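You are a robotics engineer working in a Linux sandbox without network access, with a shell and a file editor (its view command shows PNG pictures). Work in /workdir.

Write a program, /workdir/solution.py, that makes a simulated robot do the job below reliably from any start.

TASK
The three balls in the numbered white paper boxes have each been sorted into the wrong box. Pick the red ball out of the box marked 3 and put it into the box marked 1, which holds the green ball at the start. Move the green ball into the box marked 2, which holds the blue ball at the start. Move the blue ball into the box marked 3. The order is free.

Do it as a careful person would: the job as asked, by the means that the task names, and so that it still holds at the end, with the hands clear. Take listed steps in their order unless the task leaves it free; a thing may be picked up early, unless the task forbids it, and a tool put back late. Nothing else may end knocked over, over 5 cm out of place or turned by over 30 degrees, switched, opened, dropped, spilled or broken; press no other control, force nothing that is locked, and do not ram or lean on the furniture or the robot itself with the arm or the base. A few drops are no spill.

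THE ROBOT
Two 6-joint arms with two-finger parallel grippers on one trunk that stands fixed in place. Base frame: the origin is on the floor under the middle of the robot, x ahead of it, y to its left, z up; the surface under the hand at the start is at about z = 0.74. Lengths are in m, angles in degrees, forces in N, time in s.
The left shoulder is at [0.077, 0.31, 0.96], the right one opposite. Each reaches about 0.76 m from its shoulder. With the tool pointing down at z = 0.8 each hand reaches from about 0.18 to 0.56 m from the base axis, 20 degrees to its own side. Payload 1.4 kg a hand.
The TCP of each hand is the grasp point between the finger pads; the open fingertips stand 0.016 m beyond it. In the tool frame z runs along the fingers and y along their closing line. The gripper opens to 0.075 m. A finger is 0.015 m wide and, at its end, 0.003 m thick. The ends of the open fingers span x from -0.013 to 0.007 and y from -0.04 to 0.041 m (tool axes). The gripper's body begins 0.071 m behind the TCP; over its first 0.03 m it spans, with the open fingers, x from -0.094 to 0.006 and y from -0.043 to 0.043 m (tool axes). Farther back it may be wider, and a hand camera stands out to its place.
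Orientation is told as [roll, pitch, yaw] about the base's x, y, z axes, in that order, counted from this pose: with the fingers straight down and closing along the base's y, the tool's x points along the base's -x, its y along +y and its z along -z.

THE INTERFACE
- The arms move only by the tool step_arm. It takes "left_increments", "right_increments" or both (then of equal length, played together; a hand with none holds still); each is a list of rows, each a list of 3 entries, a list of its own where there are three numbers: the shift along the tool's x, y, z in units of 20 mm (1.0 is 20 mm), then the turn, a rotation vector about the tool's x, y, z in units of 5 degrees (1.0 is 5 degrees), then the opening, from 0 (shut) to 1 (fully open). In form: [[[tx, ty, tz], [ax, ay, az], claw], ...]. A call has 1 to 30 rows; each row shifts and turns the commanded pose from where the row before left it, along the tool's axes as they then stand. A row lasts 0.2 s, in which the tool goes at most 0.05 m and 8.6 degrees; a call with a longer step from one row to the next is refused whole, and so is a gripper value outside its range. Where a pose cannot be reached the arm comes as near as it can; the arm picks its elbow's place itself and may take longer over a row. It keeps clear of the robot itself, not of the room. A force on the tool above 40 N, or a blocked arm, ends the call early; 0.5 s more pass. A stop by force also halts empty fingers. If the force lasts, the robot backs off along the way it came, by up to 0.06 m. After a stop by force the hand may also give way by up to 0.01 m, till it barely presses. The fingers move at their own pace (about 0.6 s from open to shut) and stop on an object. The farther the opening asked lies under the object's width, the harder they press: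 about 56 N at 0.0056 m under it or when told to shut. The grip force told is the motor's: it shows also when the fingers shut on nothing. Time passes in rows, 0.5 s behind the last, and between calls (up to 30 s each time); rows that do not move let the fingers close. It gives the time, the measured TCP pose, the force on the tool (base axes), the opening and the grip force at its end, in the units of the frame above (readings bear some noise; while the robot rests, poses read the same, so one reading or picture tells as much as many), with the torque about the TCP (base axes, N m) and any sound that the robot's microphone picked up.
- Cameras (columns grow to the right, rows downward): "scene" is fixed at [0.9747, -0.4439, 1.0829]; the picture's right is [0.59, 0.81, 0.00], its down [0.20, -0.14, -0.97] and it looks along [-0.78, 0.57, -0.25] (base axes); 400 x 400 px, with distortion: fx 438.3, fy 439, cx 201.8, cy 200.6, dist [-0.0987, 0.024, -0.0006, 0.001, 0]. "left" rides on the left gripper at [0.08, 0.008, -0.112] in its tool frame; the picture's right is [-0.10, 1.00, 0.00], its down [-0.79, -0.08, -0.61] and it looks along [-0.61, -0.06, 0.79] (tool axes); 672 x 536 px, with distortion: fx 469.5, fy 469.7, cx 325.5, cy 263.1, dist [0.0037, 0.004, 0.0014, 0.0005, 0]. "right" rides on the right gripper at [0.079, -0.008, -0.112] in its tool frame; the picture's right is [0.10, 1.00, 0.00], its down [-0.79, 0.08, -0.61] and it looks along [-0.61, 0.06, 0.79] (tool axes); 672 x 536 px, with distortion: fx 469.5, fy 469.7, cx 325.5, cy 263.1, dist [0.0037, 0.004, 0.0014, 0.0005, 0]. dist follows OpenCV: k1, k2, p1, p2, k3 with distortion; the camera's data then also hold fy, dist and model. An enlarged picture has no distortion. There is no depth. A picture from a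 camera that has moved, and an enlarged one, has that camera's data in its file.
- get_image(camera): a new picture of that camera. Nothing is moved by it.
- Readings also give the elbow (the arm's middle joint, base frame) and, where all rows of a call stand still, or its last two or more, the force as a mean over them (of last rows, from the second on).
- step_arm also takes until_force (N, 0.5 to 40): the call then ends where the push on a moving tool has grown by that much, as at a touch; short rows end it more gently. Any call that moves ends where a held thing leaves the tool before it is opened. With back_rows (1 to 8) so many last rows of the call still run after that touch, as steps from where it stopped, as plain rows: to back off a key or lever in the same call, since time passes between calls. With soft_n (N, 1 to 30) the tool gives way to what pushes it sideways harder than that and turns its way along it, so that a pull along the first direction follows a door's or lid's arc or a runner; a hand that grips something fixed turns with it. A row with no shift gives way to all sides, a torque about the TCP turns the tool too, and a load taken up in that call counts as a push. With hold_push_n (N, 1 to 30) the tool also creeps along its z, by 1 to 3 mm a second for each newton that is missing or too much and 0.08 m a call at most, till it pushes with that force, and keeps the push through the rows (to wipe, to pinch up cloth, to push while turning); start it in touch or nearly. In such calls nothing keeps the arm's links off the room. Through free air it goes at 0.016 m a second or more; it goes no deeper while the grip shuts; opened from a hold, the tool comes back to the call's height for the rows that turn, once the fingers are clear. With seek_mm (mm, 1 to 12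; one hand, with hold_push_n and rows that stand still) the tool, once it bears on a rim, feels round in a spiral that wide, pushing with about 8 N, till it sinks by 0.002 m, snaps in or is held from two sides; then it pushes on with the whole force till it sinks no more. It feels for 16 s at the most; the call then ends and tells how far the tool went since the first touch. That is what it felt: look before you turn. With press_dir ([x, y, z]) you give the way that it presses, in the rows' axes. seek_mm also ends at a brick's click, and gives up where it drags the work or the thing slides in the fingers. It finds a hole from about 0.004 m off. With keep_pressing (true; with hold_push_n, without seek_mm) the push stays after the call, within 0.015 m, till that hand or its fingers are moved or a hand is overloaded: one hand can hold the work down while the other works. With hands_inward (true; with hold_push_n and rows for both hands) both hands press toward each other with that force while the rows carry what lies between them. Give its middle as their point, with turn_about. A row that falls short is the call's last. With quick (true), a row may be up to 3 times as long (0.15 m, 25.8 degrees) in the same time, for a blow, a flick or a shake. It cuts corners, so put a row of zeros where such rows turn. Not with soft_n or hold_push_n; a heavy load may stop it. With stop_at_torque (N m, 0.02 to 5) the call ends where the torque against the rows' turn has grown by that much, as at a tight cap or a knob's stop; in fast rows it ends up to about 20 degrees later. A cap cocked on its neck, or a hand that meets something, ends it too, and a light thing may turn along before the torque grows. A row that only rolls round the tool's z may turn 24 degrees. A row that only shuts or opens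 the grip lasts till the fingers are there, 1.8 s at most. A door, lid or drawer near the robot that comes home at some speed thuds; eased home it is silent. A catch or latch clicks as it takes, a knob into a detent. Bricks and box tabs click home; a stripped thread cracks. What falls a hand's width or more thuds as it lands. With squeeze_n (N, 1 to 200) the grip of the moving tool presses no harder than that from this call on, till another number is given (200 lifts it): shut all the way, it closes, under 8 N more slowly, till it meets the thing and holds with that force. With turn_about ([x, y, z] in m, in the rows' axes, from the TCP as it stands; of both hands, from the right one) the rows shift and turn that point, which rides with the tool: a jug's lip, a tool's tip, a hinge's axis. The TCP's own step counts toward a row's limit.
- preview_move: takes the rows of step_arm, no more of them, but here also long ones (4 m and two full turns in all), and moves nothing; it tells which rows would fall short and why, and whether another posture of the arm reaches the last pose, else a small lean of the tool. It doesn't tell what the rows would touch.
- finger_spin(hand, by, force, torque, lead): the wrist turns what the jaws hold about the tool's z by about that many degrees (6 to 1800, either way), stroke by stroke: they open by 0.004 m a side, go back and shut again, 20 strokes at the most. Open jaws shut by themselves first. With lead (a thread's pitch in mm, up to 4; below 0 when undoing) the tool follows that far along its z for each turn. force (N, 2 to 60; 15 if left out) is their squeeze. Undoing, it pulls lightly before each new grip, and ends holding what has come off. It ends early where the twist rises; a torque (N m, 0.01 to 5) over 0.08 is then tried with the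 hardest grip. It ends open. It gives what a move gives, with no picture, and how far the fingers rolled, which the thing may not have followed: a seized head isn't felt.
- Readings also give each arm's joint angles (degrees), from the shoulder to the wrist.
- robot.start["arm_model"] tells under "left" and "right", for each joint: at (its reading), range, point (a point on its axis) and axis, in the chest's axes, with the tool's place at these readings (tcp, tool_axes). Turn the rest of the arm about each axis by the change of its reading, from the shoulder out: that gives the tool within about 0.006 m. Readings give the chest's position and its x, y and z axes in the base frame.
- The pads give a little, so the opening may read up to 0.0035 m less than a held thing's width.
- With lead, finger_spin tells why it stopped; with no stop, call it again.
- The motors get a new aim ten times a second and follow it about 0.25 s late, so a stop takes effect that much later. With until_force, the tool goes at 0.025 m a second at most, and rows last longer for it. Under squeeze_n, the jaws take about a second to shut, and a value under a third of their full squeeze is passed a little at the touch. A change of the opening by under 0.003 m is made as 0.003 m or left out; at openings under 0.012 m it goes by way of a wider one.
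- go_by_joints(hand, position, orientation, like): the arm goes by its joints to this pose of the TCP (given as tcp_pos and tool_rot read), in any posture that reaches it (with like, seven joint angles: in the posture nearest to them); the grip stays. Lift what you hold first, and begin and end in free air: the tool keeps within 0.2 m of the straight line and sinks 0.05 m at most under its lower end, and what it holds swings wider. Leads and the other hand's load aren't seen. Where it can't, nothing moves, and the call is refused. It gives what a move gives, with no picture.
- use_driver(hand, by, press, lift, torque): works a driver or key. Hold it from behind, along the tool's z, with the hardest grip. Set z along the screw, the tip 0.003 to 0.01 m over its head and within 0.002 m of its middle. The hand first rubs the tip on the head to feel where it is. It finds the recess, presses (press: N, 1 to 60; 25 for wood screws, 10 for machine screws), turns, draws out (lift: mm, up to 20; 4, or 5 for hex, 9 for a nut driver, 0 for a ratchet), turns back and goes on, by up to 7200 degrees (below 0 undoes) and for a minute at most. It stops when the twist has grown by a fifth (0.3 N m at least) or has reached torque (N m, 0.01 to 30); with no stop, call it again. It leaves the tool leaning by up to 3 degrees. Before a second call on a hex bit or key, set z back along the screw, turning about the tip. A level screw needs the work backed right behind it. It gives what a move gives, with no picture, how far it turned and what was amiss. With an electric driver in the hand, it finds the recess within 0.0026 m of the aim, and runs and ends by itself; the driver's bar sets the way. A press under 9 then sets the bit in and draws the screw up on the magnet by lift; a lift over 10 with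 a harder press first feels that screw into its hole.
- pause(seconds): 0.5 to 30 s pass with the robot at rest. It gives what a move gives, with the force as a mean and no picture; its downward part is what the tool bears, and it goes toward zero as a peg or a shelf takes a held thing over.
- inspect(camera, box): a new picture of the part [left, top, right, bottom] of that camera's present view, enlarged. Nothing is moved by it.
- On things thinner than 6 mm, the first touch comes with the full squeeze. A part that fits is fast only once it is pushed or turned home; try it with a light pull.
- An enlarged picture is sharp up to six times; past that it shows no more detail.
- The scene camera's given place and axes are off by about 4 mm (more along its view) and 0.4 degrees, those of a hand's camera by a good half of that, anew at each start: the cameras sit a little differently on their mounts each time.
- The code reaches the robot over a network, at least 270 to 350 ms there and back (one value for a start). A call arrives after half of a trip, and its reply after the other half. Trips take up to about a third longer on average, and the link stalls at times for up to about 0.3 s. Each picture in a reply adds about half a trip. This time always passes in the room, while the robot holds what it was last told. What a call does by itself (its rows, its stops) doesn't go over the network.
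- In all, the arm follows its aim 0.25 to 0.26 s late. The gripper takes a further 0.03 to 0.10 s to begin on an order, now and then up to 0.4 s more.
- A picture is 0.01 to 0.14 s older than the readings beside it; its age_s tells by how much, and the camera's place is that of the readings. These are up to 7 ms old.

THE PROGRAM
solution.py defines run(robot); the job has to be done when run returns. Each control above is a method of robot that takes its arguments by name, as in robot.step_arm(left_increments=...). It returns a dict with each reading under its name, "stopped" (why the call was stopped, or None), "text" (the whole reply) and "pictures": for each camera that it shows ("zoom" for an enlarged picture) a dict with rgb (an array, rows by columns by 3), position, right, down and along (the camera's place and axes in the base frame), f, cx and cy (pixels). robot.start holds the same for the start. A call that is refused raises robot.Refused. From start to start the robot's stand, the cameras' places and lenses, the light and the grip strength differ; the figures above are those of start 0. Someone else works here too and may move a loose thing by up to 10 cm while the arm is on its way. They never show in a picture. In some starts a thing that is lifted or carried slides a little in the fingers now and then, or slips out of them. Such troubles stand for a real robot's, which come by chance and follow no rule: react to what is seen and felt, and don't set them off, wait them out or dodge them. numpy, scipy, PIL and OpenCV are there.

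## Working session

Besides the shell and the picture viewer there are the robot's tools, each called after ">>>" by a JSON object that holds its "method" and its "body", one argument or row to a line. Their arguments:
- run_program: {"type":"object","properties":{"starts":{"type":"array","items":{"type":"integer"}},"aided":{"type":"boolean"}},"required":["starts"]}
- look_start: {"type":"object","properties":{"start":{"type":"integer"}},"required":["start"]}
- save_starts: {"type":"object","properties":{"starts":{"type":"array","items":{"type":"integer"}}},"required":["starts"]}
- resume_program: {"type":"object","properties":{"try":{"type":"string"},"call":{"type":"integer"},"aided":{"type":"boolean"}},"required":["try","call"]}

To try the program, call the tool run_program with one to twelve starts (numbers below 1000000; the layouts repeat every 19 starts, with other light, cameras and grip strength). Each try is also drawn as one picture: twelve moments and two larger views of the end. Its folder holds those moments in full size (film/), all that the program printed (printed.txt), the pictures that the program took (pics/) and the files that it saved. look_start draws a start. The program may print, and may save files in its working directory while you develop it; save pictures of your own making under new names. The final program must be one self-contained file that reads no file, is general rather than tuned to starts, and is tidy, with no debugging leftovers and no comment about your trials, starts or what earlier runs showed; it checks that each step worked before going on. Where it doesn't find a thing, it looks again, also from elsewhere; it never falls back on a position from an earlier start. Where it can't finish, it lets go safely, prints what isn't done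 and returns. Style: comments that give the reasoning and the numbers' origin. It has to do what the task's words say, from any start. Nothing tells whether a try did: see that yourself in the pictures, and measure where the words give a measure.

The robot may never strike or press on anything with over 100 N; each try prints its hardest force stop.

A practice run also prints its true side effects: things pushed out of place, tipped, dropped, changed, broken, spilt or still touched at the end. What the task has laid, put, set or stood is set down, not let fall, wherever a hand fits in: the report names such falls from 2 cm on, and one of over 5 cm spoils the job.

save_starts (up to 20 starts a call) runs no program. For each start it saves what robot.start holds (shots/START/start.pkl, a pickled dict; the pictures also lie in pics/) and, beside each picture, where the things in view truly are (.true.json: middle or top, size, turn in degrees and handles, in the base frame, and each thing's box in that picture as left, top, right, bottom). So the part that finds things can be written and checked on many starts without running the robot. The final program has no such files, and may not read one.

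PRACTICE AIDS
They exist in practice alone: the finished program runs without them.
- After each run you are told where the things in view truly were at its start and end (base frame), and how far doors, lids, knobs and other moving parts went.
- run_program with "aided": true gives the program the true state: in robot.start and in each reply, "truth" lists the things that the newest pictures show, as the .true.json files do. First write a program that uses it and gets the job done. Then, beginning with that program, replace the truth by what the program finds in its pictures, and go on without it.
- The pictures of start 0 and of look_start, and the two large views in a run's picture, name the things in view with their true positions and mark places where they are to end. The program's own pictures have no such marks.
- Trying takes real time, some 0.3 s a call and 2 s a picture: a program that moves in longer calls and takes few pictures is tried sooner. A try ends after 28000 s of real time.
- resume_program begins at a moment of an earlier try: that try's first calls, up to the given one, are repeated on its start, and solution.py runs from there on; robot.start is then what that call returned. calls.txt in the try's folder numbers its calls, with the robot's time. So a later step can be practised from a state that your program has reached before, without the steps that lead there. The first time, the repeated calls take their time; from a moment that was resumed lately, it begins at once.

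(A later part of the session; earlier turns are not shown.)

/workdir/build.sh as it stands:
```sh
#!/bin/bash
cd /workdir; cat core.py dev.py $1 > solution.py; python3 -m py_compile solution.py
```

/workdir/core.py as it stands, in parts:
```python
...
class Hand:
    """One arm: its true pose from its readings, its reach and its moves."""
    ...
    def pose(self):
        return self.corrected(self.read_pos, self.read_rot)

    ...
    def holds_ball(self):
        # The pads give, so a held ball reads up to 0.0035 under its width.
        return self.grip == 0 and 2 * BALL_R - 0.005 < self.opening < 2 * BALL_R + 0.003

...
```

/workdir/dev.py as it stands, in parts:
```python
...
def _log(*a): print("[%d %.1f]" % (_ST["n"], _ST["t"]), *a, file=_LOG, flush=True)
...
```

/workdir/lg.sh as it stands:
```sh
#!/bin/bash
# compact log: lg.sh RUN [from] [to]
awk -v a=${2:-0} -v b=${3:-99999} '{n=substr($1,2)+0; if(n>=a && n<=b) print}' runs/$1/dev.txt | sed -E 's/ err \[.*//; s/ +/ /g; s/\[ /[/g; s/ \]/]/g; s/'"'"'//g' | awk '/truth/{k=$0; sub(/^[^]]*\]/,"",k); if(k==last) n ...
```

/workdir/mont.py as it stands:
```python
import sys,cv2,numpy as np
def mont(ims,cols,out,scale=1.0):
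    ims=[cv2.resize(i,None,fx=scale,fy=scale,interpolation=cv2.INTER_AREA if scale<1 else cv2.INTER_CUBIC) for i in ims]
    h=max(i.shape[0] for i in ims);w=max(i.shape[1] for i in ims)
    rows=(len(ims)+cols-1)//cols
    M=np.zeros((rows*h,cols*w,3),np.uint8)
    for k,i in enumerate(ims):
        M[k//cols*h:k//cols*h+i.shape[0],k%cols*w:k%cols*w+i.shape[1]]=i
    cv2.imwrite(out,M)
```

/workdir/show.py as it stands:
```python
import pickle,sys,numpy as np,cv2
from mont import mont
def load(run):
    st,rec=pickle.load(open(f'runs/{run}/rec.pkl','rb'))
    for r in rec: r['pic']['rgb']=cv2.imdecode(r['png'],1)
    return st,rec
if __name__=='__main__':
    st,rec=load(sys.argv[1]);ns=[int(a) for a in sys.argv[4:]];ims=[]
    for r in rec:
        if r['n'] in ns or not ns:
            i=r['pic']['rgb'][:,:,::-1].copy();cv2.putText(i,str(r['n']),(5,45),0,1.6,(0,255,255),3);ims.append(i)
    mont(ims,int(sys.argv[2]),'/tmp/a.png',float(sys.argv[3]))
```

>>> {"method": "run_program", "body": {
  "starts": [19,20,21,22,23,24,25,26,27,28,29,30]
}}

```text
start 19: the program ran to its end; ended at 241 s after 149 calls; force stops 0; side effects: none; picture: runs/010_start19/film.png
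truly, at the start (base frame, m): ball middle [0.52, 0.06, 0.749], turned -90.0 degrees; paper box middle [0.522, -0.116, 0.763], turned -90.0 degrees; ball middle [0.52, -0.12, 0.749], turned -90.0 degrees; paper box middle [0.382, -0.035, 0.764], turned -90.0 degrees; ball middle [0.38, -0.03, 0.749], turned -90.0 degrees; paper box middle [0.523, 0.055, 0.764], turned -90.0 degrees; pen button middle [0.604, 0.147, 0.745], slid to -0.0 (shut 0.0, open 0.006); ballpoint pen middle [0.659, 0.163, 0.745], turned 108.0 degrees; plastic bag middle [0.634, -0.374, 0.886]
truly, at the end (base frame, m): ball middle [0.534, -0.129, 0.749], turned -102.0 degrees; paper box middle [0.522, -0.116, 0.763], turned -90.0 degrees; ball middle [0.402, -0.03, 0.749], turned -16.0 degrees; paper box middle [0.381, -0.035, 0.764], turned -90.0 degrees; ball middle [0.521, 0.06, 0.749], turned -111.0 degrees; paper box middle [0.523, 0.055, 0.764], turned -90.0 degrees; plastic bag middle [0.634, -0.374, 0.886]
truly, parts that move: pen button slides from 0 (shut) to 6 (open) mm: -0 at the start, -0 to -0 on the way, -0 at the end
Setback: box 2 is not where it was
Done: each ball was seen in its box.

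start 20: the program ran to its end; ended at 218 s after 144 calls; force stops 0; side effects: none; picture: runs/010_start20/film.png
truly, at the start (base frame, m): ball middle [0.57, 0.06, 0.749], turned -90.0 degrees; paper box middle [0.572, -0.116, 0.763], turned -90.0 degrees; ball middle [0.57, -0.12, 0.749], turned -90.0 degrees; paper box middle [0.432, -0.035, 0.764], turned -90.0 degrees; ball middle [0.43, -0.03, 0.749], turned -90.0 degrees; paper box middle [0.573, 0.055, 0.764], turned -90.0 degrees
truly, at the end (base frame, m): ball middle [0.574, -0.117, 0.749], turned -91.0 degrees; paper box middle [0.572, -0.116, 0.763], turned -90.0 degrees; ball middle [0.393, -0.033, 0.749], turned -94.0 degrees; paper box middle [0.432, -0.037, 0.764], turned -90.0 degrees; ball middle [0.582, 0.07, 0.749], turned -77.0 degrees; paper box middle [0.573, 0.055, 0.764], turned -90.0 degrees; plastic bag middle [0.684, -0.374, 0.886]
truly, parts that move: pen button slides from 0 (shut) to 6 (open) mm: -0 at the start, -0 to -0 on the way, -0 at the end; control key slides from 0 (shut) to 3 (open) mm: -0 at the start, -0 to -0 on the way, -0 at the end; shift key slides from 0 (shut) to 3 (open) mm: -0 at the start, -0 to -0 on the way, -0 at the end; function key slides from 0 (shut) to 3 (open) mm: -0 at the start, -0 to -0 on the way, -0 at the end; caps lock key slides from 0 (shut) to 3 (open) mm: -0 at the start, -0 to -0 on the way, -0 at the end
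Done: each ball was seen in its box.

start 21: the program ran to its end; ended at 202 s after 135 calls; force stops 0; side effects: none; picture: runs/010_start21/film.png
truly, at the start (base frame, m): ball middle [0.52, 0.01, 0.749], turned -90.0 degrees; paper box middle [0.522, -0.166, 0.763], turned -90.0 degrees; ball middle [0.52, -0.17, 0.749], turned -90.0 degrees; paper box middle [0.382, -0.085, 0.764], turned -90.0 degrees; ball middle [0.38, -0.08, 0.749], turned -90.0 degrees; paper box middle [0.523, 0.005, 0.764], turned -90.0 degrees; large gear wheel middle [0.622, -0.385, 0.825], turned -90.0 degrees; plastic bag middle [0.634, -0.424, 0.886]; insulating tape roll middle [0.663, -0.252, 0.749], turned -90.0 degrees; whiteboard marker middle [0.692, -0.321, 0.749], turned -76.0 degrees
truly, at the end (base frame, m): ball middle [0.52, -0.171, 0.749], turned -67.0 degrees; paper box middle [0.522, -0.166, 0.763], turned -90.0 degrees; ball middle [0.345, -0.086, 0.749], turned -106.0 degrees; paper box middle [0.383, -0.087, 0.764], turned -90.0 degrees; ball middle [0.527, 0.007, 0.749], turned -97.0 degrees; paper box middle [0.524, 0.006, 0.764], turned -90.0 degrees; large gear wheel middle [0.622, -0.385, 0.825], turned -90.0 degrees; plastic bag middle [0.634, -0.424, 0.886]; insulating tape roll middle [0.663, -0.252, 0.749], turned -90.0 degrees
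truly, parts that move: pen button slides from 0 (shut) to 6 (open) mm: -0 at the start, -0 to -0 on the way, -0 at the end; control key slides from 0 (shut) to 3 (open) mm: -0 at the start, -0 to -0 on the way, -0 at the end; shift key slides from 0 (shut) to 3 (open) mm: -0 at the start, -0 to -0 on the way, -0 at the end; alt key slides from 0 (shut) to 3 (open) mm: -0 at the start, -0 to -0 on the way, -0 at the end; function key slides from 0 (shut) to 3 (open) mm: -0 at the start, -0 to -0 on the way, -0 at the end
Done: each ball was seen in its box.

start 22: the program ran to its end; ended at 204 s after 134 calls; force stops 0; side effects: none; picture: runs/010_start22/film.png
truly, at the start (base frame, m): ball middle [0.47, 0.06, 0.749], turned -90.0 degrees; paper box middle [0.472, -0.116, 0.763], turned -90.0 degrees; ball middle [0.47, -0.12, 0.749], turned -90.0 degrees; paper box middle [0.332, -0.035, 0.764], turned -90.0 degrees; ball middle [0.33, -0.03, 0.749], turned -90.0 degrees; paper box middle [0.473, 0.055, 0.764], turned -90.0 degrees; plastic bag middle [0.584, -0.374, 0.886]; insulating tape roll middle [0.613, -0.202, 0.749], turned -90.0 degrees; whiteboard marker middle [0.642, -0.271, 0.749], turned -76.0 degrees
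truly, at the end (base frame, m): ball middle [0.47, -0.118, 0.749], turned -106.0 degrees; paper box middle [0.472, -0.116, 0.763], turned -90.0 degrees; paper box middle [0.332, -0.035, 0.764], turned -90.0 degrees; paper box middle [0.473, 0.055, 0.764], turned -90.0 degrees; plastic bag middle [0.584, -0.374, 0.886]; five-hole strut middle [0.595, -0.509, 0.826], turned 7.0 degrees; five-hole strut middle [0.596, -0.525, 0.826], turned 10.0 degrees; whiteboard marker middle [0.642, -0.271, 0.749], turned -76.0 degrees; sorting tray middle [0.677, -0.478, 0.84], turned -86.0 degrees
truly, parts that move: pen button slides from 0 (shut) to 6 (open) mm: -0 at the start, -0 to -0 on the way, -0 at the end; control key slides from 0 (shut) to 3 (open) mm: -0 at the start, -0 to -0 on the way, -0 at the end; shift key slides from 0 (shut) to 3 (open) mm: -0 at the start, -0 to -0 on the way, -0 at the end; function key slides from 0 (shut) to 3 (open) mm: -0 at the start, -0 to -0 on the way, -0 at the end; escape key slides from 0 (shut) to 3 (open) mm: -0 at the start, -0 to -0 on the way, -0 at the end
Done: each ball was seen in its box.

start 23: the program ran to its end; ended at 215 s after 136 calls; force stops 0; side effects: none; picture: runs/010_start23/film.png
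truly, at the start (base frame, m): ball middle [0.52, 0.06, 0.749], turned -90.0 degrees; paper box middle [0.522, -0.116, 0.763], turned -90.0 degrees; ball middle [0.52, -0.12, 0.749], turned -90.0 degrees; paper box middle [0.382, -0.035, 0.764], turned -90.0 degrees; ball middle [0.38, -0.03, 0.749], turned -90.0 degrees; paper box middle [0.523, 0.055, 0.764], turned -90.0 degrees; large gear wheel middle [0.622, -0.335, 0.825], turned -90.0 degrees; plastic bag middle [0.634, -0.374, 0.886]; insulating tape roll middle [0.663, -0.202, 0.749], turned -90.0 degrees; whiteboard marker middle [0.692, -0.271, 0.749], turned -76.0 degrees
truly, at the end (base frame, m): ball middle [0.52, -0.119, 0.749], turned -63.0 degrees; paper box middle [0.523, -0.116, 0.763], turned -90.0 degrees; paper box middle [0.383, -0.035, 0.764], turned -90.0 degrees; ball middle [0.522, 0.052, 0.749], turned 166.0 degrees; paper box middle [0.523, 0.055, 0.764], turned -90.0 degrees; plastic bag middle [0.634, -0.374, 0.886]; large gear wheel middle [0.622, -0.335, 0.825], turned -90.0 degrees; five-hole strut middle [0.646, -0.525, 0.826], turned 10.0 degrees
truly, parts that move: pen button slides from 0 (shut) to 6 (open) mm: -0 at the start, -0 to -0 on the way, -0 at the end; control key slides from 0 (shut) to 3 (open) mm: -0 at the start, -0 to -0 on the way, -0 at the end; shift key slides from 0 (shut) to 3 (open) mm: -0 at the start, -0 to -0 on the way, -0 at the end; function key slides from 0 (shut) to 3 (open) mm: -0 at the start, -0 to -0 on the way, -0 at the end; caps lock key slides from 0 (shut) to 3 (open) mm: -0 at the start, -0 to -0 on the way, -0 at the end; tab key slides from 0 (shut) to 3 (open) mm: -0 at the start, -0 to -0 on the way, -0 at the end
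Done: each ball was seen in its box.

start 24: the program ran to its end; ended at 246 s after 159 calls; force stops 0; side effects: none; picture: runs/010_start24/film.png
truly, at the start (base frame, m): ball middle [0.57, 0.06, 0.749], turned -90.0 degrees; paper box middle [0.572, -0.116, 0.763], turned -90.0 degrees; ball middle [0.57, -0.12, 0.749], turned -90.0 degrees; paper box middle [0.432, -0.035, 0.764], turned -90.0 degrees; ball middle [0.43, -0.03, 0.749], turned -90.0 degrees; paper box middle [0.573, 0.055, 0.764], turned -90.0 degrees; pen button middle [0.654, 0.147, 0.745], slid to -0.0 (shut 0.0, open 0.006)
truly, at the end (base frame, m): ball middle [0.572, -0.118, 0.749], turned -89.0 degrees; paper box middle [0.572, -0.116, 0.763], turned -90.0 degrees; ball middle [0.431, -0.028, 0.749], turned -82.0 degrees; paper box middle [0.433, -0.035, 0.764], turned -90.0 degrees; ball middle [0.597, 0.059, 0.749], turned -18.0 degrees; paper box middle [0.573, 0.056, 0.764], turned -90.0 degrees; plastic bag middle [0.684, -0.374, 0.886]
truly, parts that move: pen button slides from 0 (shut) to 6 (open) mm: -0 at the start, -0 to -0 on the way, -0 at the end; control key slides from 0 (shut) to 3 (open) mm: -0 at the start, -0 to -0 on the way, -0 at the end; shift key slides from 0 (shut) to 3 (open) mm: -0 at the start, -0 to -0 on the way, -0 at the end; function key slides from 0 (shut) to 3 (open) mm: -0 at the start, -0 to -0 on the way, -0 at the end; caps lock key slides from 0 (shut) to 3 (open) mm: -0 at the start, -0 to -0 on the way, -0 at the end
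Done: each ball was seen in its box.

start 25: the program ran to its end; ended at 219 s after 140 calls; force stops 0; side effects: none; picture: runs/010_start25/film.png
truly, at the start (base frame, m): ball middle [0.52, 0.01, 0.749], turned -90.0 degrees; paper box middle [0.522, -0.166, 0.763], turned -90.0 degrees; ball middle [0.52, -0.17, 0.749], turned -90.0 degrees; paper box middle [0.382, -0.085, 0.764], turned -90.0 degrees; ball middle [0.38, -0.08, 0.749], turned -90.0 degrees; paper box middle [0.523, 0.005, 0.764], turned -90.0 degrees; large gear wheel middle [0.622, -0.385, 0.825], turned -90.0 degrees; plastic bag middle [0.634, -0.424, 0.886]; insulating tape roll middle [0.663, -0.252, 0.749], turned -90.0 degrees; pen button middle [0.604, 0.097, 0.745], slid to -0.0 (shut 0.0, open 0.006); whiteboard marker middle [0.692, -0.321, 0.749], turned -76.0 degrees; small gear wheel middle [0.687, -0.418, 0.825], turned -90.0 degrees
truly, at the end (base frame, m): ball middle [0.522, -0.169, 0.749], turned -75.0 degrees; paper box middle [0.523, -0.166, 0.763], turned -90.0 degrees; ball middle [0.36, -0.11, 0.749], turned -145.0 degrees; paper box middle [0.382, -0.086, 0.764], turned -90.0 degrees; ball middle [0.52, 0.004, 0.749], turned -120.0 degrees; paper box middle [0.523, 0.006, 0.764], turned -90.0 degrees; large gear wheel middle [0.622, -0.385, 0.825], turned -90.0 degrees; plastic bag middle [0.634, -0.424, 0.886]; small gear wheel middle [0.687, -0.418, 0.825], turned -90.0 degrees; insulating tape roll middle [0.663, -0.252, 0.749], turned -90.0 degrees
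truly, parts that move: pen button slides from 0 (shut) to 6 (open) mm: -0 at the start, -0 to -0 on the way, -0 at the end
Done: each ball was seen in its box.

start 26: the program ran to its end; ended at 213 s after 139 calls; force stops 0; side effects: none; picture: runs/010_start26/film.png
truly, at the start (base frame, m): ball middle [0.47, 0.06, 0.749], turned -90.0 degrees; paper box middle [0.472, -0.116, 0.763], turned -90.0 degrees; ball middle [0.47, -0.12, 0.749], turned -90.0 degrees; paper box middle [0.332, -0.035, 0.764], turned -90.0 degrees; ball middle [0.33, -0.03, 0.749], turned -90.0 degrees; paper box middle [0.473, 0.055, 0.764], turned -90.0 degrees; plastic bag middle [0.584, -0.374, 0.886]; insulating tape roll middle [0.613, -0.202, 0.749], turned -90.0 degrees; whiteboard marker middle [0.642, -0.271, 0.749], turned -76.0 degrees
truly, at the end (base frame, m): ball middle [0.474, -0.117, 0.749], turned -109.0 degrees; paper box middle [0.473, -0.115, 0.763], turned -90.0 degrees; ball middle [0.361, -0.035, 0.749], turned -44.0 degrees; paper box middle [0.333, -0.034, 0.764], turned -90.0 degrees; ball middle [0.472, 0.056, 0.749], turned -43.0 degrees; paper box middle [0.475, 0.054, 0.764], turned -90.0 degrees; plastic bag middle [0.584, -0.374, 0.886]; five-hole strut middle [0.595, -0.509, 0.826], turned 7.0 degrees; five-hole strut middle [0.596, -0.525, 0.826], turned 10.0 degrees; insulating tape roll middle [0.613, -0.202, 0.749], turned -90.0 degrees; whiteboard marker middle [0.642, -0.271, 0.749], turned -76.0 degrees; sorting tray middle [0.677, -0.478, 0.84], turned -86.0 degrees
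truly, parts that move: pen button slides from 0 (shut) to 6 (open) mm: -0 at the start, -0 to -0 on the way, -0 at the end; control key slides from 0 (shut) to 3 (open) mm: -0 at the start, -0 to -0 on the way, -0 at the end; escape key slides from 0 (shut) to 3 (open) mm: -0 at the start, -0 to -0 on the way, -0 at the end
Done: each ball was seen in its box.

start 27: the program ran to its end; ended at 220 s after 139 calls; force stops 0; side effects: none; picture: runs/010_start27/film.png
truly, at the start (base frame, m): ball middle [0.52, 0.06, 0.749], turned -90.0 degrees; paper box middle [0.522, -0.116, 0.763], turned -90.0 degrees; ball middle [0.52, -0.12, 0.749], turned -90.0 degrees; paper box middle [0.382, -0.035, 0.764], turned -90.0 degrees; ball middle [0.38, -0.03, 0.749], turned -90.0 degrees; paper box middle [0.523, 0.055, 0.764], turned -90.0 degrees; pen button middle [0.604, 0.147, 0.745], slid to -0.0 (shut 0.0, open 0.006); plastic bag middle [0.634, -0.374, 0.886]; insulating tape roll middle [0.663, -0.202, 0.749], turned -90.0 degrees; ballpoint pen middle [0.659, 0.163, 0.745], turned 108.0 degrees
truly, at the end (base frame, m): ball middle [0.525, -0.125, 0.749], turned -96.0 degrees; paper box middle [0.522, -0.116, 0.763], turned -90.0 degrees; ball middle [0.376, -0.061, 0.749], turned -133.0 degrees; paper box middle [0.383, -0.036, 0.764], turned -90.0 degrees; ball middle [0.519, 0.059, 0.749], turned -20.0 degrees; paper box middle [0.523, 0.055, 0.764], turned -90.0 degrees; plastic bag middle [0.634, -0.374, 0.886]; pen button middle [0.604, 0.147, 0.745], slid to -0.0 (shut 0.0, open 0.006)
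truly, parts that move: pen button slides from 0 (shut) to 6 (open) mm: -0 at the start, -0 to -0 on the way, -0 at the end; control key slides from 0 (shut) to 3 (open) mm: -0 at the start, -0 to -0 on the way, -0 at the end; shift key slides from 0 (shut) to 3 (open) mm: -0 at the start, -0 to -0 on the way, -0 at the end; function key slides from 0 (shut) to 3 (open) mm: -0 at the start, -0 to -0 on the way, -0 at the end
Done: each ball was seen in its box.

start 28: the program ran to its end; ended at 215 s after 139 calls; force stops 0; side effects: none; picture: runs/010_start28/film.png
truly, at the start (base frame, m): ball middle [0.57, 0.06, 0.749], turned -90.0 degrees; paper box middle [0.572, -0.116, 0.763], turned -90.0 degrees; ball middle [0.57, -0.12, 0.749], turned -90.0 degrees; paper box middle [0.432, -0.035, 0.764], turned -90.0 degrees; ball middle [0.43, -0.03, 0.749], turned -90.0 degrees; paper box middle [0.573, 0.055, 0.764], turned -90.0 degrees; pen button middle [0.654, 0.147, 0.745], slid to -0.0 (shut 0.0, open 0.006)
truly, at the end (base frame, m): ball middle [0.57, -0.117, 0.749], turned -90.0 degrees; paper box middle [0.573, -0.115, 0.763], turned -90.0 degrees; ball middle [0.394, -0.033, 0.749], turned -86.0 degrees; paper box middle [0.432, -0.035, 0.764], turned -90.0 degrees; ball middle [0.584, 0.072, 0.749], turned -79.0 degrees; paper box middle [0.575, 0.058, 0.764], turned -90.0 degrees; plastic bag middle [0.684, -0.374, 0.886]
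truly, parts that move: pen button slides from 0 (shut) to 6 (open) mm: -0 at the start, -0 to -0 on the way, -0 at the end; control key slides from 0 (shut) to 3 (open) mm: -0 at the start, -0 to -0 on the way, -0 at the end
Done: each ball was seen in its box.

start 29: the program ran to its end; ended at 215 s after 137 calls; force stops 0; side effects: none; picture: runs/010_start29/film.png
truly, at the start (base frame, m): ball middle [0.52, 0.01, 0.749], turned -90.0 degrees; paper box middle [0.522, -0.166, 0.763], turned -90.0 degrees; ball middle [0.52, -0.17, 0.749], turned -90.0 degrees; paper box middle [0.382, -0.085, 0.764], turned -90.0 degrees; ball middle [0.38, -0.08, 0.749], turned -90.0 degrees; paper box middle [0.523, 0.005, 0.764], turned -90.0 degrees; pen button middle [0.604, 0.097, 0.745], slid to -0.0 (shut 0.0, open 0.006); large gear wheel middle [0.622, -0.385, 0.825], turned -90.0 degrees
truly, at the end (base frame, m): ball middle [0.525, -0.167, 0.749], turned -77.0 degrees; paper box middle [0.522, -0.167, 0.763], turned -90.0 degrees; ball middle [0.412, -0.084, 0.749], turned -92.0 degrees; paper box middle [0.383, -0.085, 0.764], turned -90.0 degrees; ball middle [0.519, 0.01, 0.749], turned -80.0 degrees; paper box middle [0.524, 0.007, 0.764], turned -90.0 degrees; large gear wheel middle [0.622, -0.385, 0.825], turned -90.0 degrees; plastic bag middle [0.634, -0.424, 0.886]
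truly, parts that move: pen button slides from 0 (shut) to 6 (open) mm: -0 at the start, -0 to -0 on the way, -0 at the end; control key slides from 0 (shut) to 3 (open) mm: -0 at the start, -0 to -0 on the way, -0 at the end
Done: each ball was seen in its box.

start 30: the program ran to its end; ended at 222 s after 134 calls; force stops 0; side effects: none; picture: runs/010_start30/film.png
truly, at the start (base frame, m): ball middle [0.47, 0.06, 0.749], turned -90.0 degrees; paper box middle [0.472, -0.116, 0.763], turned -90.0 degrees; ball middle [0.47, -0.12, 0.749], turned -90.0 degrees; paper box middle [0.332, -0.035, 0.764], turned -90.0 degrees; ball middle [0.33, -0.03, 0.749], turned -90.0 degrees; paper box middle [0.473, 0.055, 0.764], turned -90.0 degrees; pen button middle [0.554, 0.147, 0.745], slid to -0.0 (shut 0.0, open 0.006); plastic bag middle [0.584, -0.374, 0.886]; ballpoint pen middle [0.609, 0.163, 0.745], turned 108.0 degrees; insulating tape roll middle [0.613, -0.202, 0.749], turned -90.0 degrees; whiteboard marker middle [0.642, -0.271, 0.749], turned -76.0 degrees
truly, at the end (base frame, m): ball middle [0.47, -0.12, 0.749], turned -107.0 degrees; paper box middle [0.472, -0.117, 0.763], turned -90.0 degrees; ball middle [0.356, -0.046, 0.749], turned -88.0 degrees; paper box middle [0.334, -0.032, 0.764], turned -90.0 degrees; ball middle [0.474, 0.06, 0.749], turned -20.0 degrees; paper box middle [0.474, 0.056, 0.764], turned -90.0 degrees; plastic bag middle [0.584, -0.374, 0.886]; five-hole strut middle [0.595, -0.509, 0.826], turned 7.0 degrees; five-hole strut middle [0.596, -0.525, 0.826], turned 10.0 degrees; pen button middle [0.554, 0.147, 0.745], slid to -0.0 (shut 0.0, open 0.006); whiteboard marker middle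 [0.642, -0.271, 0.749], turned -76.0 degrees; insulating tape roll middle [0.613, -0.202, 0.749], turned -90.0 degrees; ballpoint pen middle [0.609, 0.163, 0.745], turned 108.0 degrees; sorting tray middle [0.677, -0.478, 0.84], turned -86.0 degrees
truly, parts that move: pen button slides from 0 (shut) to 6 (open) mm: -0 at the start, -0 to -0 on the way, -0 at the end; control key slides from 0 (shut) to 3 (open) mm: -0 at the start, -0 to -0 on the way, -0 at the end; function key slides from 0 (shut) to 3 (open) mm: -0 at the start, -0 to -0 on the way, -0 at the end; shift key slides from 0 (shut) to 3 (open) mm: -0 at the start, -0 to -0 on the way, -0 at the end; escape key slides from 0 (shut) to 3 (open) mm: -0 at the start, -0 to -0 on the way, -0 at the end
Done: each ball was seen in its box.
```

View /workdir/runs/010_start22/film.png

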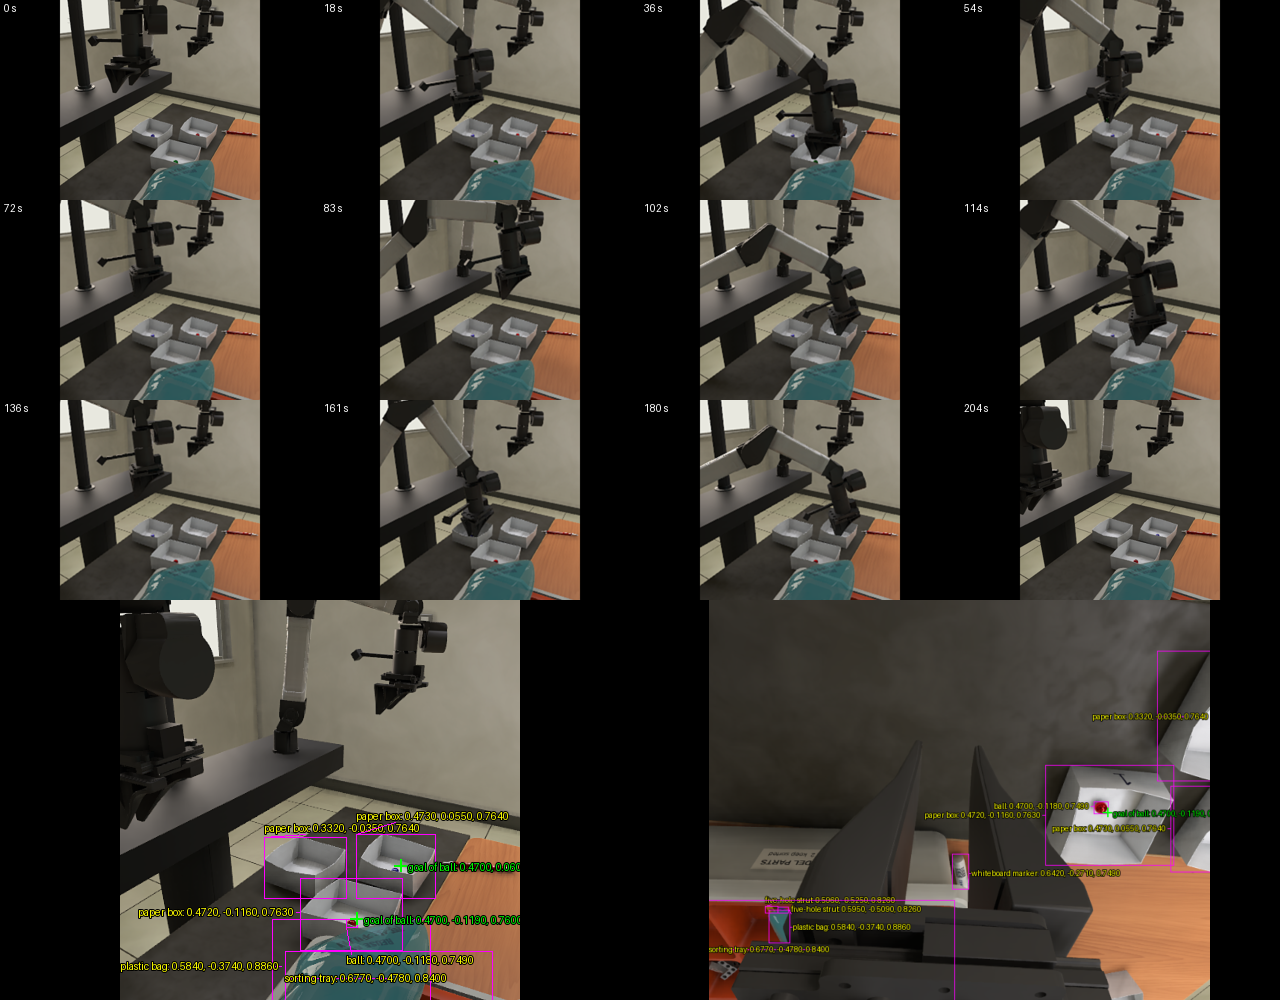

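```bash
cd /workdir && cat > lastviews.py <<'EOF'
# montage of the last whole hand-camera pictures of runs
import sys,glob,json,cv2,numpy as np,os
from mont import mont
ims=[]
for run in sys.argv[2:]:
    fs=[f for f in sorted(glob.glob(f'runs/{os.path.basename(run)}/pics/*')) if not f.endswith('.json') and ('left' in f or 'right' in f) and 'zoom' not in f]
    for f in fs[-3:]:
        i=cv2.imread(f)[:400]; cv2.putText(i,os.path.basename(run)[4:],(5,385),0,1.2,(0,255,255),3); ims.append(i)
mont(ims,int(sys.argv[1]),'/tmp/b.png',1400/672/int(sys.argv[1]))
EOF
ls runs/010_start22/pics | tail -8; python3 lastviews.py 3 010_start22 010_start23; for r in runs/010_*; do echo $r $(grep CHOOSE $r/dev.txt | awk '{print $4,$5}' | tr -d "(,'" | tr '\n' ' ') $(grep "grip 0.0 " $r/dev.txt | awk '{print $6}' | tr '\n' ' ') $(grep HELD $r/dev.txt | cut -d' ' -f4- | tr -s ' ' | tr '\n' ' ') $(grep cpu $r/dev.txt | awk '{print $4}' | cut -c1-4); done
```

```text
155_right.json
155_right.png
156_zoom.json
156_zoom.png
159_right.json
159_right.png
161_zoom.json
161_zoom.png
runs/010_start19 left green left red left blue 13.9 13.9 13.9 [ 4.2 -0. 11. ] [ 0.9 -0. 9.9] [ 0.4 -0. 10.6] 21.7
runs/010_start20 right green right red right blue 13.8 13.8 13.8 [ 2.2 0. 10.5] [ 3. 0. 10.5] [-0.5 0. 9.7] 19.6
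runs/010_start21 right green right red right blue 13.9 13.9 14.1 [-1.6 0. 11.9] [ 3. 0. 10.] [-3.1 0. 9.8] 18.3
runs/010_start22 right green right red right blue 13.9 13.9 13.9 [-1.6 0. 11.6] [ 1.3 0. 10.8] [ 0.4 0. 10.3] 20.9
runs/010_start23 right green right red right blue 13.9 13.9 13.9 [-2. 0. 11.2] [ 2.1 0. 10.8] [1.5 0. 9.3] 20.2
runs/010_start24 left blue right green right green right red 13.8 13.8 13.8 [ 3.2 -0. 10.4] [ 1. 0. 11.] [4.6 0. 9.7] 21.1
runs/010_start25 right green right red right blue 13.9 13.9 13.9 [0.5 0. 9.6] [5.7 0. 9.1] [ 0.6 0. 10.6] 20.1
runs/010_start26 right green right red right blue 14.0 14.0 14.0 [ 0. 0. 10.] [ 1.5 0. 10.4] [-1.4 0. 11.1] 21.4
runs/010_start27 left green left red left blue 13.9 13.9 13.9 [ 4.8 -0. 8.7] [-1.6 -0. 12.1] [-1.1 -0. 10.2] 22.0
runs/010_start28 right green right red right blue 13.7 14.0 14.0 [ 2.8 0. 11.9] [6.7 0. 8.6] [ 1.4 0. 10.3] 19.2
runs/010_start29 right green right red right blue 13.9 13.9 13.9 [-2.4 0. 14.3] [ 1.5 0. 11.2] [-0.7 0. 10.6] 20.0
runs/010_start30 right green right red right blue 13.9 13.9 13.9 None [-0.6 0. 12.7] [-2.5 0. 12.9] 22.9
```

View /tmp/b.png

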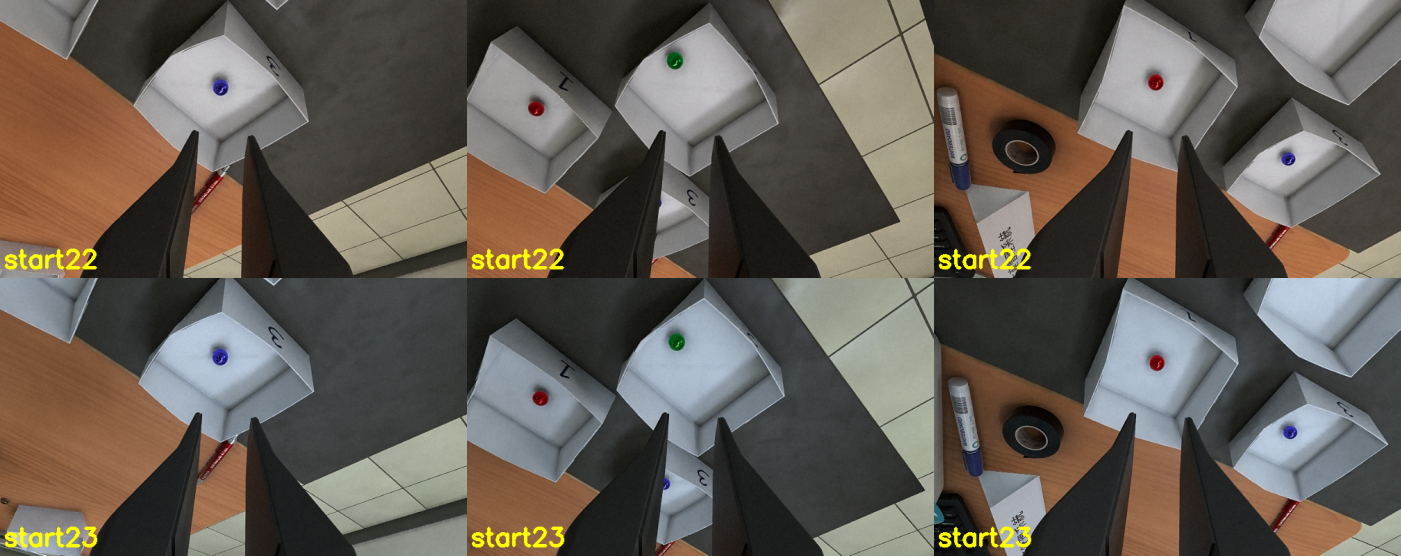

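```bash
cd /workdir && ./lg.sh 010_start30 | grep -B6 -A9 "HELD None" ; ./lg.sh 010_start19 | grep -B7 -A3 "Setback"; python3 - <<'EOF'
from show import load
from mont import mont
import cv2,re
ims=[]
for run,pat in (('010_start30','HELD None'),('010_start29','HELD'),('010_start19','Setback')):
    n=[int(l[1:].split()[0]) for l in open(f'runs/{run}/dev.txt') if pat in l][0]
    st,rec=load(run); ims+=[r['pic']['rgb'][:,:,::-1].copy() for r in rec if r['n']==n]
mont(ims,3,'/tmp/a.png',0.69)
EOF
```

```text
[31 55.0] move r [466.8 -120.4 844.] [0. -10.1 3.3] miss [0.1 0.9 3.5] F [1.7, -0.4, -1.3] w 13.9
[32 59.3] move r [351.7 -40.1 844.] [0. -28. -8.8] miss [1.9 1. 1.4] F [2.6, 2.5, -0.6] w 13.9
[33 60.8] move r [351.7 -40.1 819.4] [0. -28. -8.8] miss [2.6 2.6 7.6] F [1.9, -0.8, 2.0] w 13.9
[35 62.4] balls 
[35 62.4] boxes 0.01 [332.5 -29.6] [([342.5 -29.6], 18, 0.49, 0.52)]
[35 62.4] boxes 0.11 [332.5 -29.6] [([380.5 -15.6], 21, 0.46, 0.66), ([402.5 -113.6], 6, 0.14, 0.78)]
[35 62.4] HELD None
[36 65.2] move r [351.7 -40.1 789.4] [0. -28. -8.8] miss [-0.5 0.2 -0.4] F [-2.9, -2.1, 2.6] w 13.9
[37 66.7] move r [351.7 -40.1 769.4] [0. -28. -8.8] miss [-1.4 -2. -0.7] F [-1.3, -0.6, 1.6] w 13.9
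[38 68.6] move r [351.7 -40.1 756.4] [0. -28. -8.8] miss [1. 0.6 5.8] F [-1.7, -1.1, 5.8] w 13.9
[39 70.3] grip 0.022 w 21.9 f 0.0 pos [353.1 -39.3 763.2] F [0.1, -0.7, 0.9]
[40 72.6] move r [353.1 -39.3 844.] [-0. -28.1 -8.7] miss [-2.9 -3.9 -16.4] F [0.2, -0.8, -2.1] w 21.9
[41 74.0] move r [353.1 -39.3 844.] [-0. -28.1 -8.7] miss [1. 0.4 1.6] F [-0.3, -0.3, -2.6] w 21.9
[43 78.8] move r [295.9 -70.9 931.1] [0. -5. 44.8] miss [0.2 -0. 2.3] F [-1.6, -2.5, -3.0] w 21.9
[45 80.5] balls g[355.1 -46.5 751.6][355.9 -45.9]~10.0 b[331.6 -27. 749.4][331.5 -27.]~8.4
[46 80.5] balls g[356.4 -45.3 749.][356.2 -45.4]~4.2 b[331.4 -27.1 750.4][331.7 -26.7]~4.9
[31 54.7] move l [515.7 -119.2 844.] [0.4 -45.2 -83.8] miss [1. 0.8 3.1] F [12.6, -9.0, -1.3] w 13.9
[32 59.1] move l [374.6 -58. 844.] [-0. -32. -89.] miss [2.8 -2.1 1.9] F [6.1, -4.3, -0.8] w 13.9
[33 60.8] move l [374.6 -58. 819.3] [-0. -32. -89.] miss [2.5 -2.7 13.5] F [-3.9, 4.5, 1.1] w 13.9
[34 62.0] move l [374.6 -58. 819.3] [-0. -32. -89.] miss [-1.8 1.7 -2.8] F [-1.8, 1.8, 1.8] w 13.9
[36 63.6] balls b[373.6 -33.8 751.][373.5 -35.1]~8.4
[36 63.6] boxes 0.01 [376. -36.7] [([372. -34.7], -3, 0.43, 0.43)]
[36 63.6] boxes 0.11 [376. -36.7] [([310. -86.7], -3, 0.59, 0.64), ([432. -96.7], -3, 0.26, 0.73)]
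[36 63.6] PRINT Setback: box 2 is not where it was
[37 66.1] move l [373.3 -56.7 844.] [-0. -31.6 -89.1] miss [-3. 3.5 -14.] F [0.8, -0.9, -2.5] w 13.9
[38 67.6] move l [373.3 -56.7 844.] [-0. -31.6 -89.1] miss [0.2 0.7 -0.] F [-1.9, 1.8, -2.7] w 13.9
[39 70.5] move l [338.9 6.2 931.6] [0. -5. -46.8] miss [-0.1 -1.4 10.] F [-3.1, 4.5, -3.6] w 13.9
```

View /tmp/a.png

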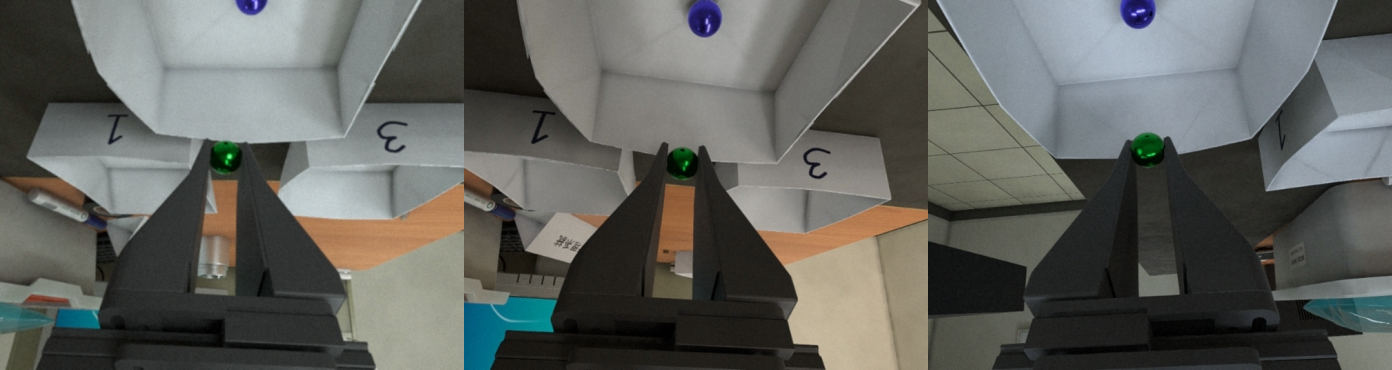

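```bash
cd /workdir && cat > x2.py <<'EOF'

# ---- emulate a slip: open the fingers for a moment at some fraction of a carry
_SL = {"carry": 0, "done": False}
_play = Hand.play
def _slip_play(self, rows, **o):
    seed = int(abs(self.robot.start["right_tcp_pos"][0] * 1e4) + abs(self.robot.start["left_tcp_pos"][1] * 1e4) + self.robot.start["pictures"]["right"]["rgb"][::50, ::50].sum())
    rng = np.random.default_rng(seed); which, frac = rng.integers(3), rng.uniform(0.0, 0.6)
    if self.holds_ball() and len(rows) > 8 and not _SL["done"] and self.pose()[0][2] > 0.825:
        if _SL["carry"] == which:
            k = int(frac * len(rows)); _SL["done"] = True
            rows = [[r[0], r[1], 0.35 if k <= i < k + 3 else 0.0] for i, r in enumerate(rows)]
            _log("SLIP carry", which, "frac %.2f" % frac)
        _SL["carry"] += 1
    return _play(self, rows, **o)
Hand.play = _slip_play
EOF
./build.sh x2.py
```

```text
(no output)
```

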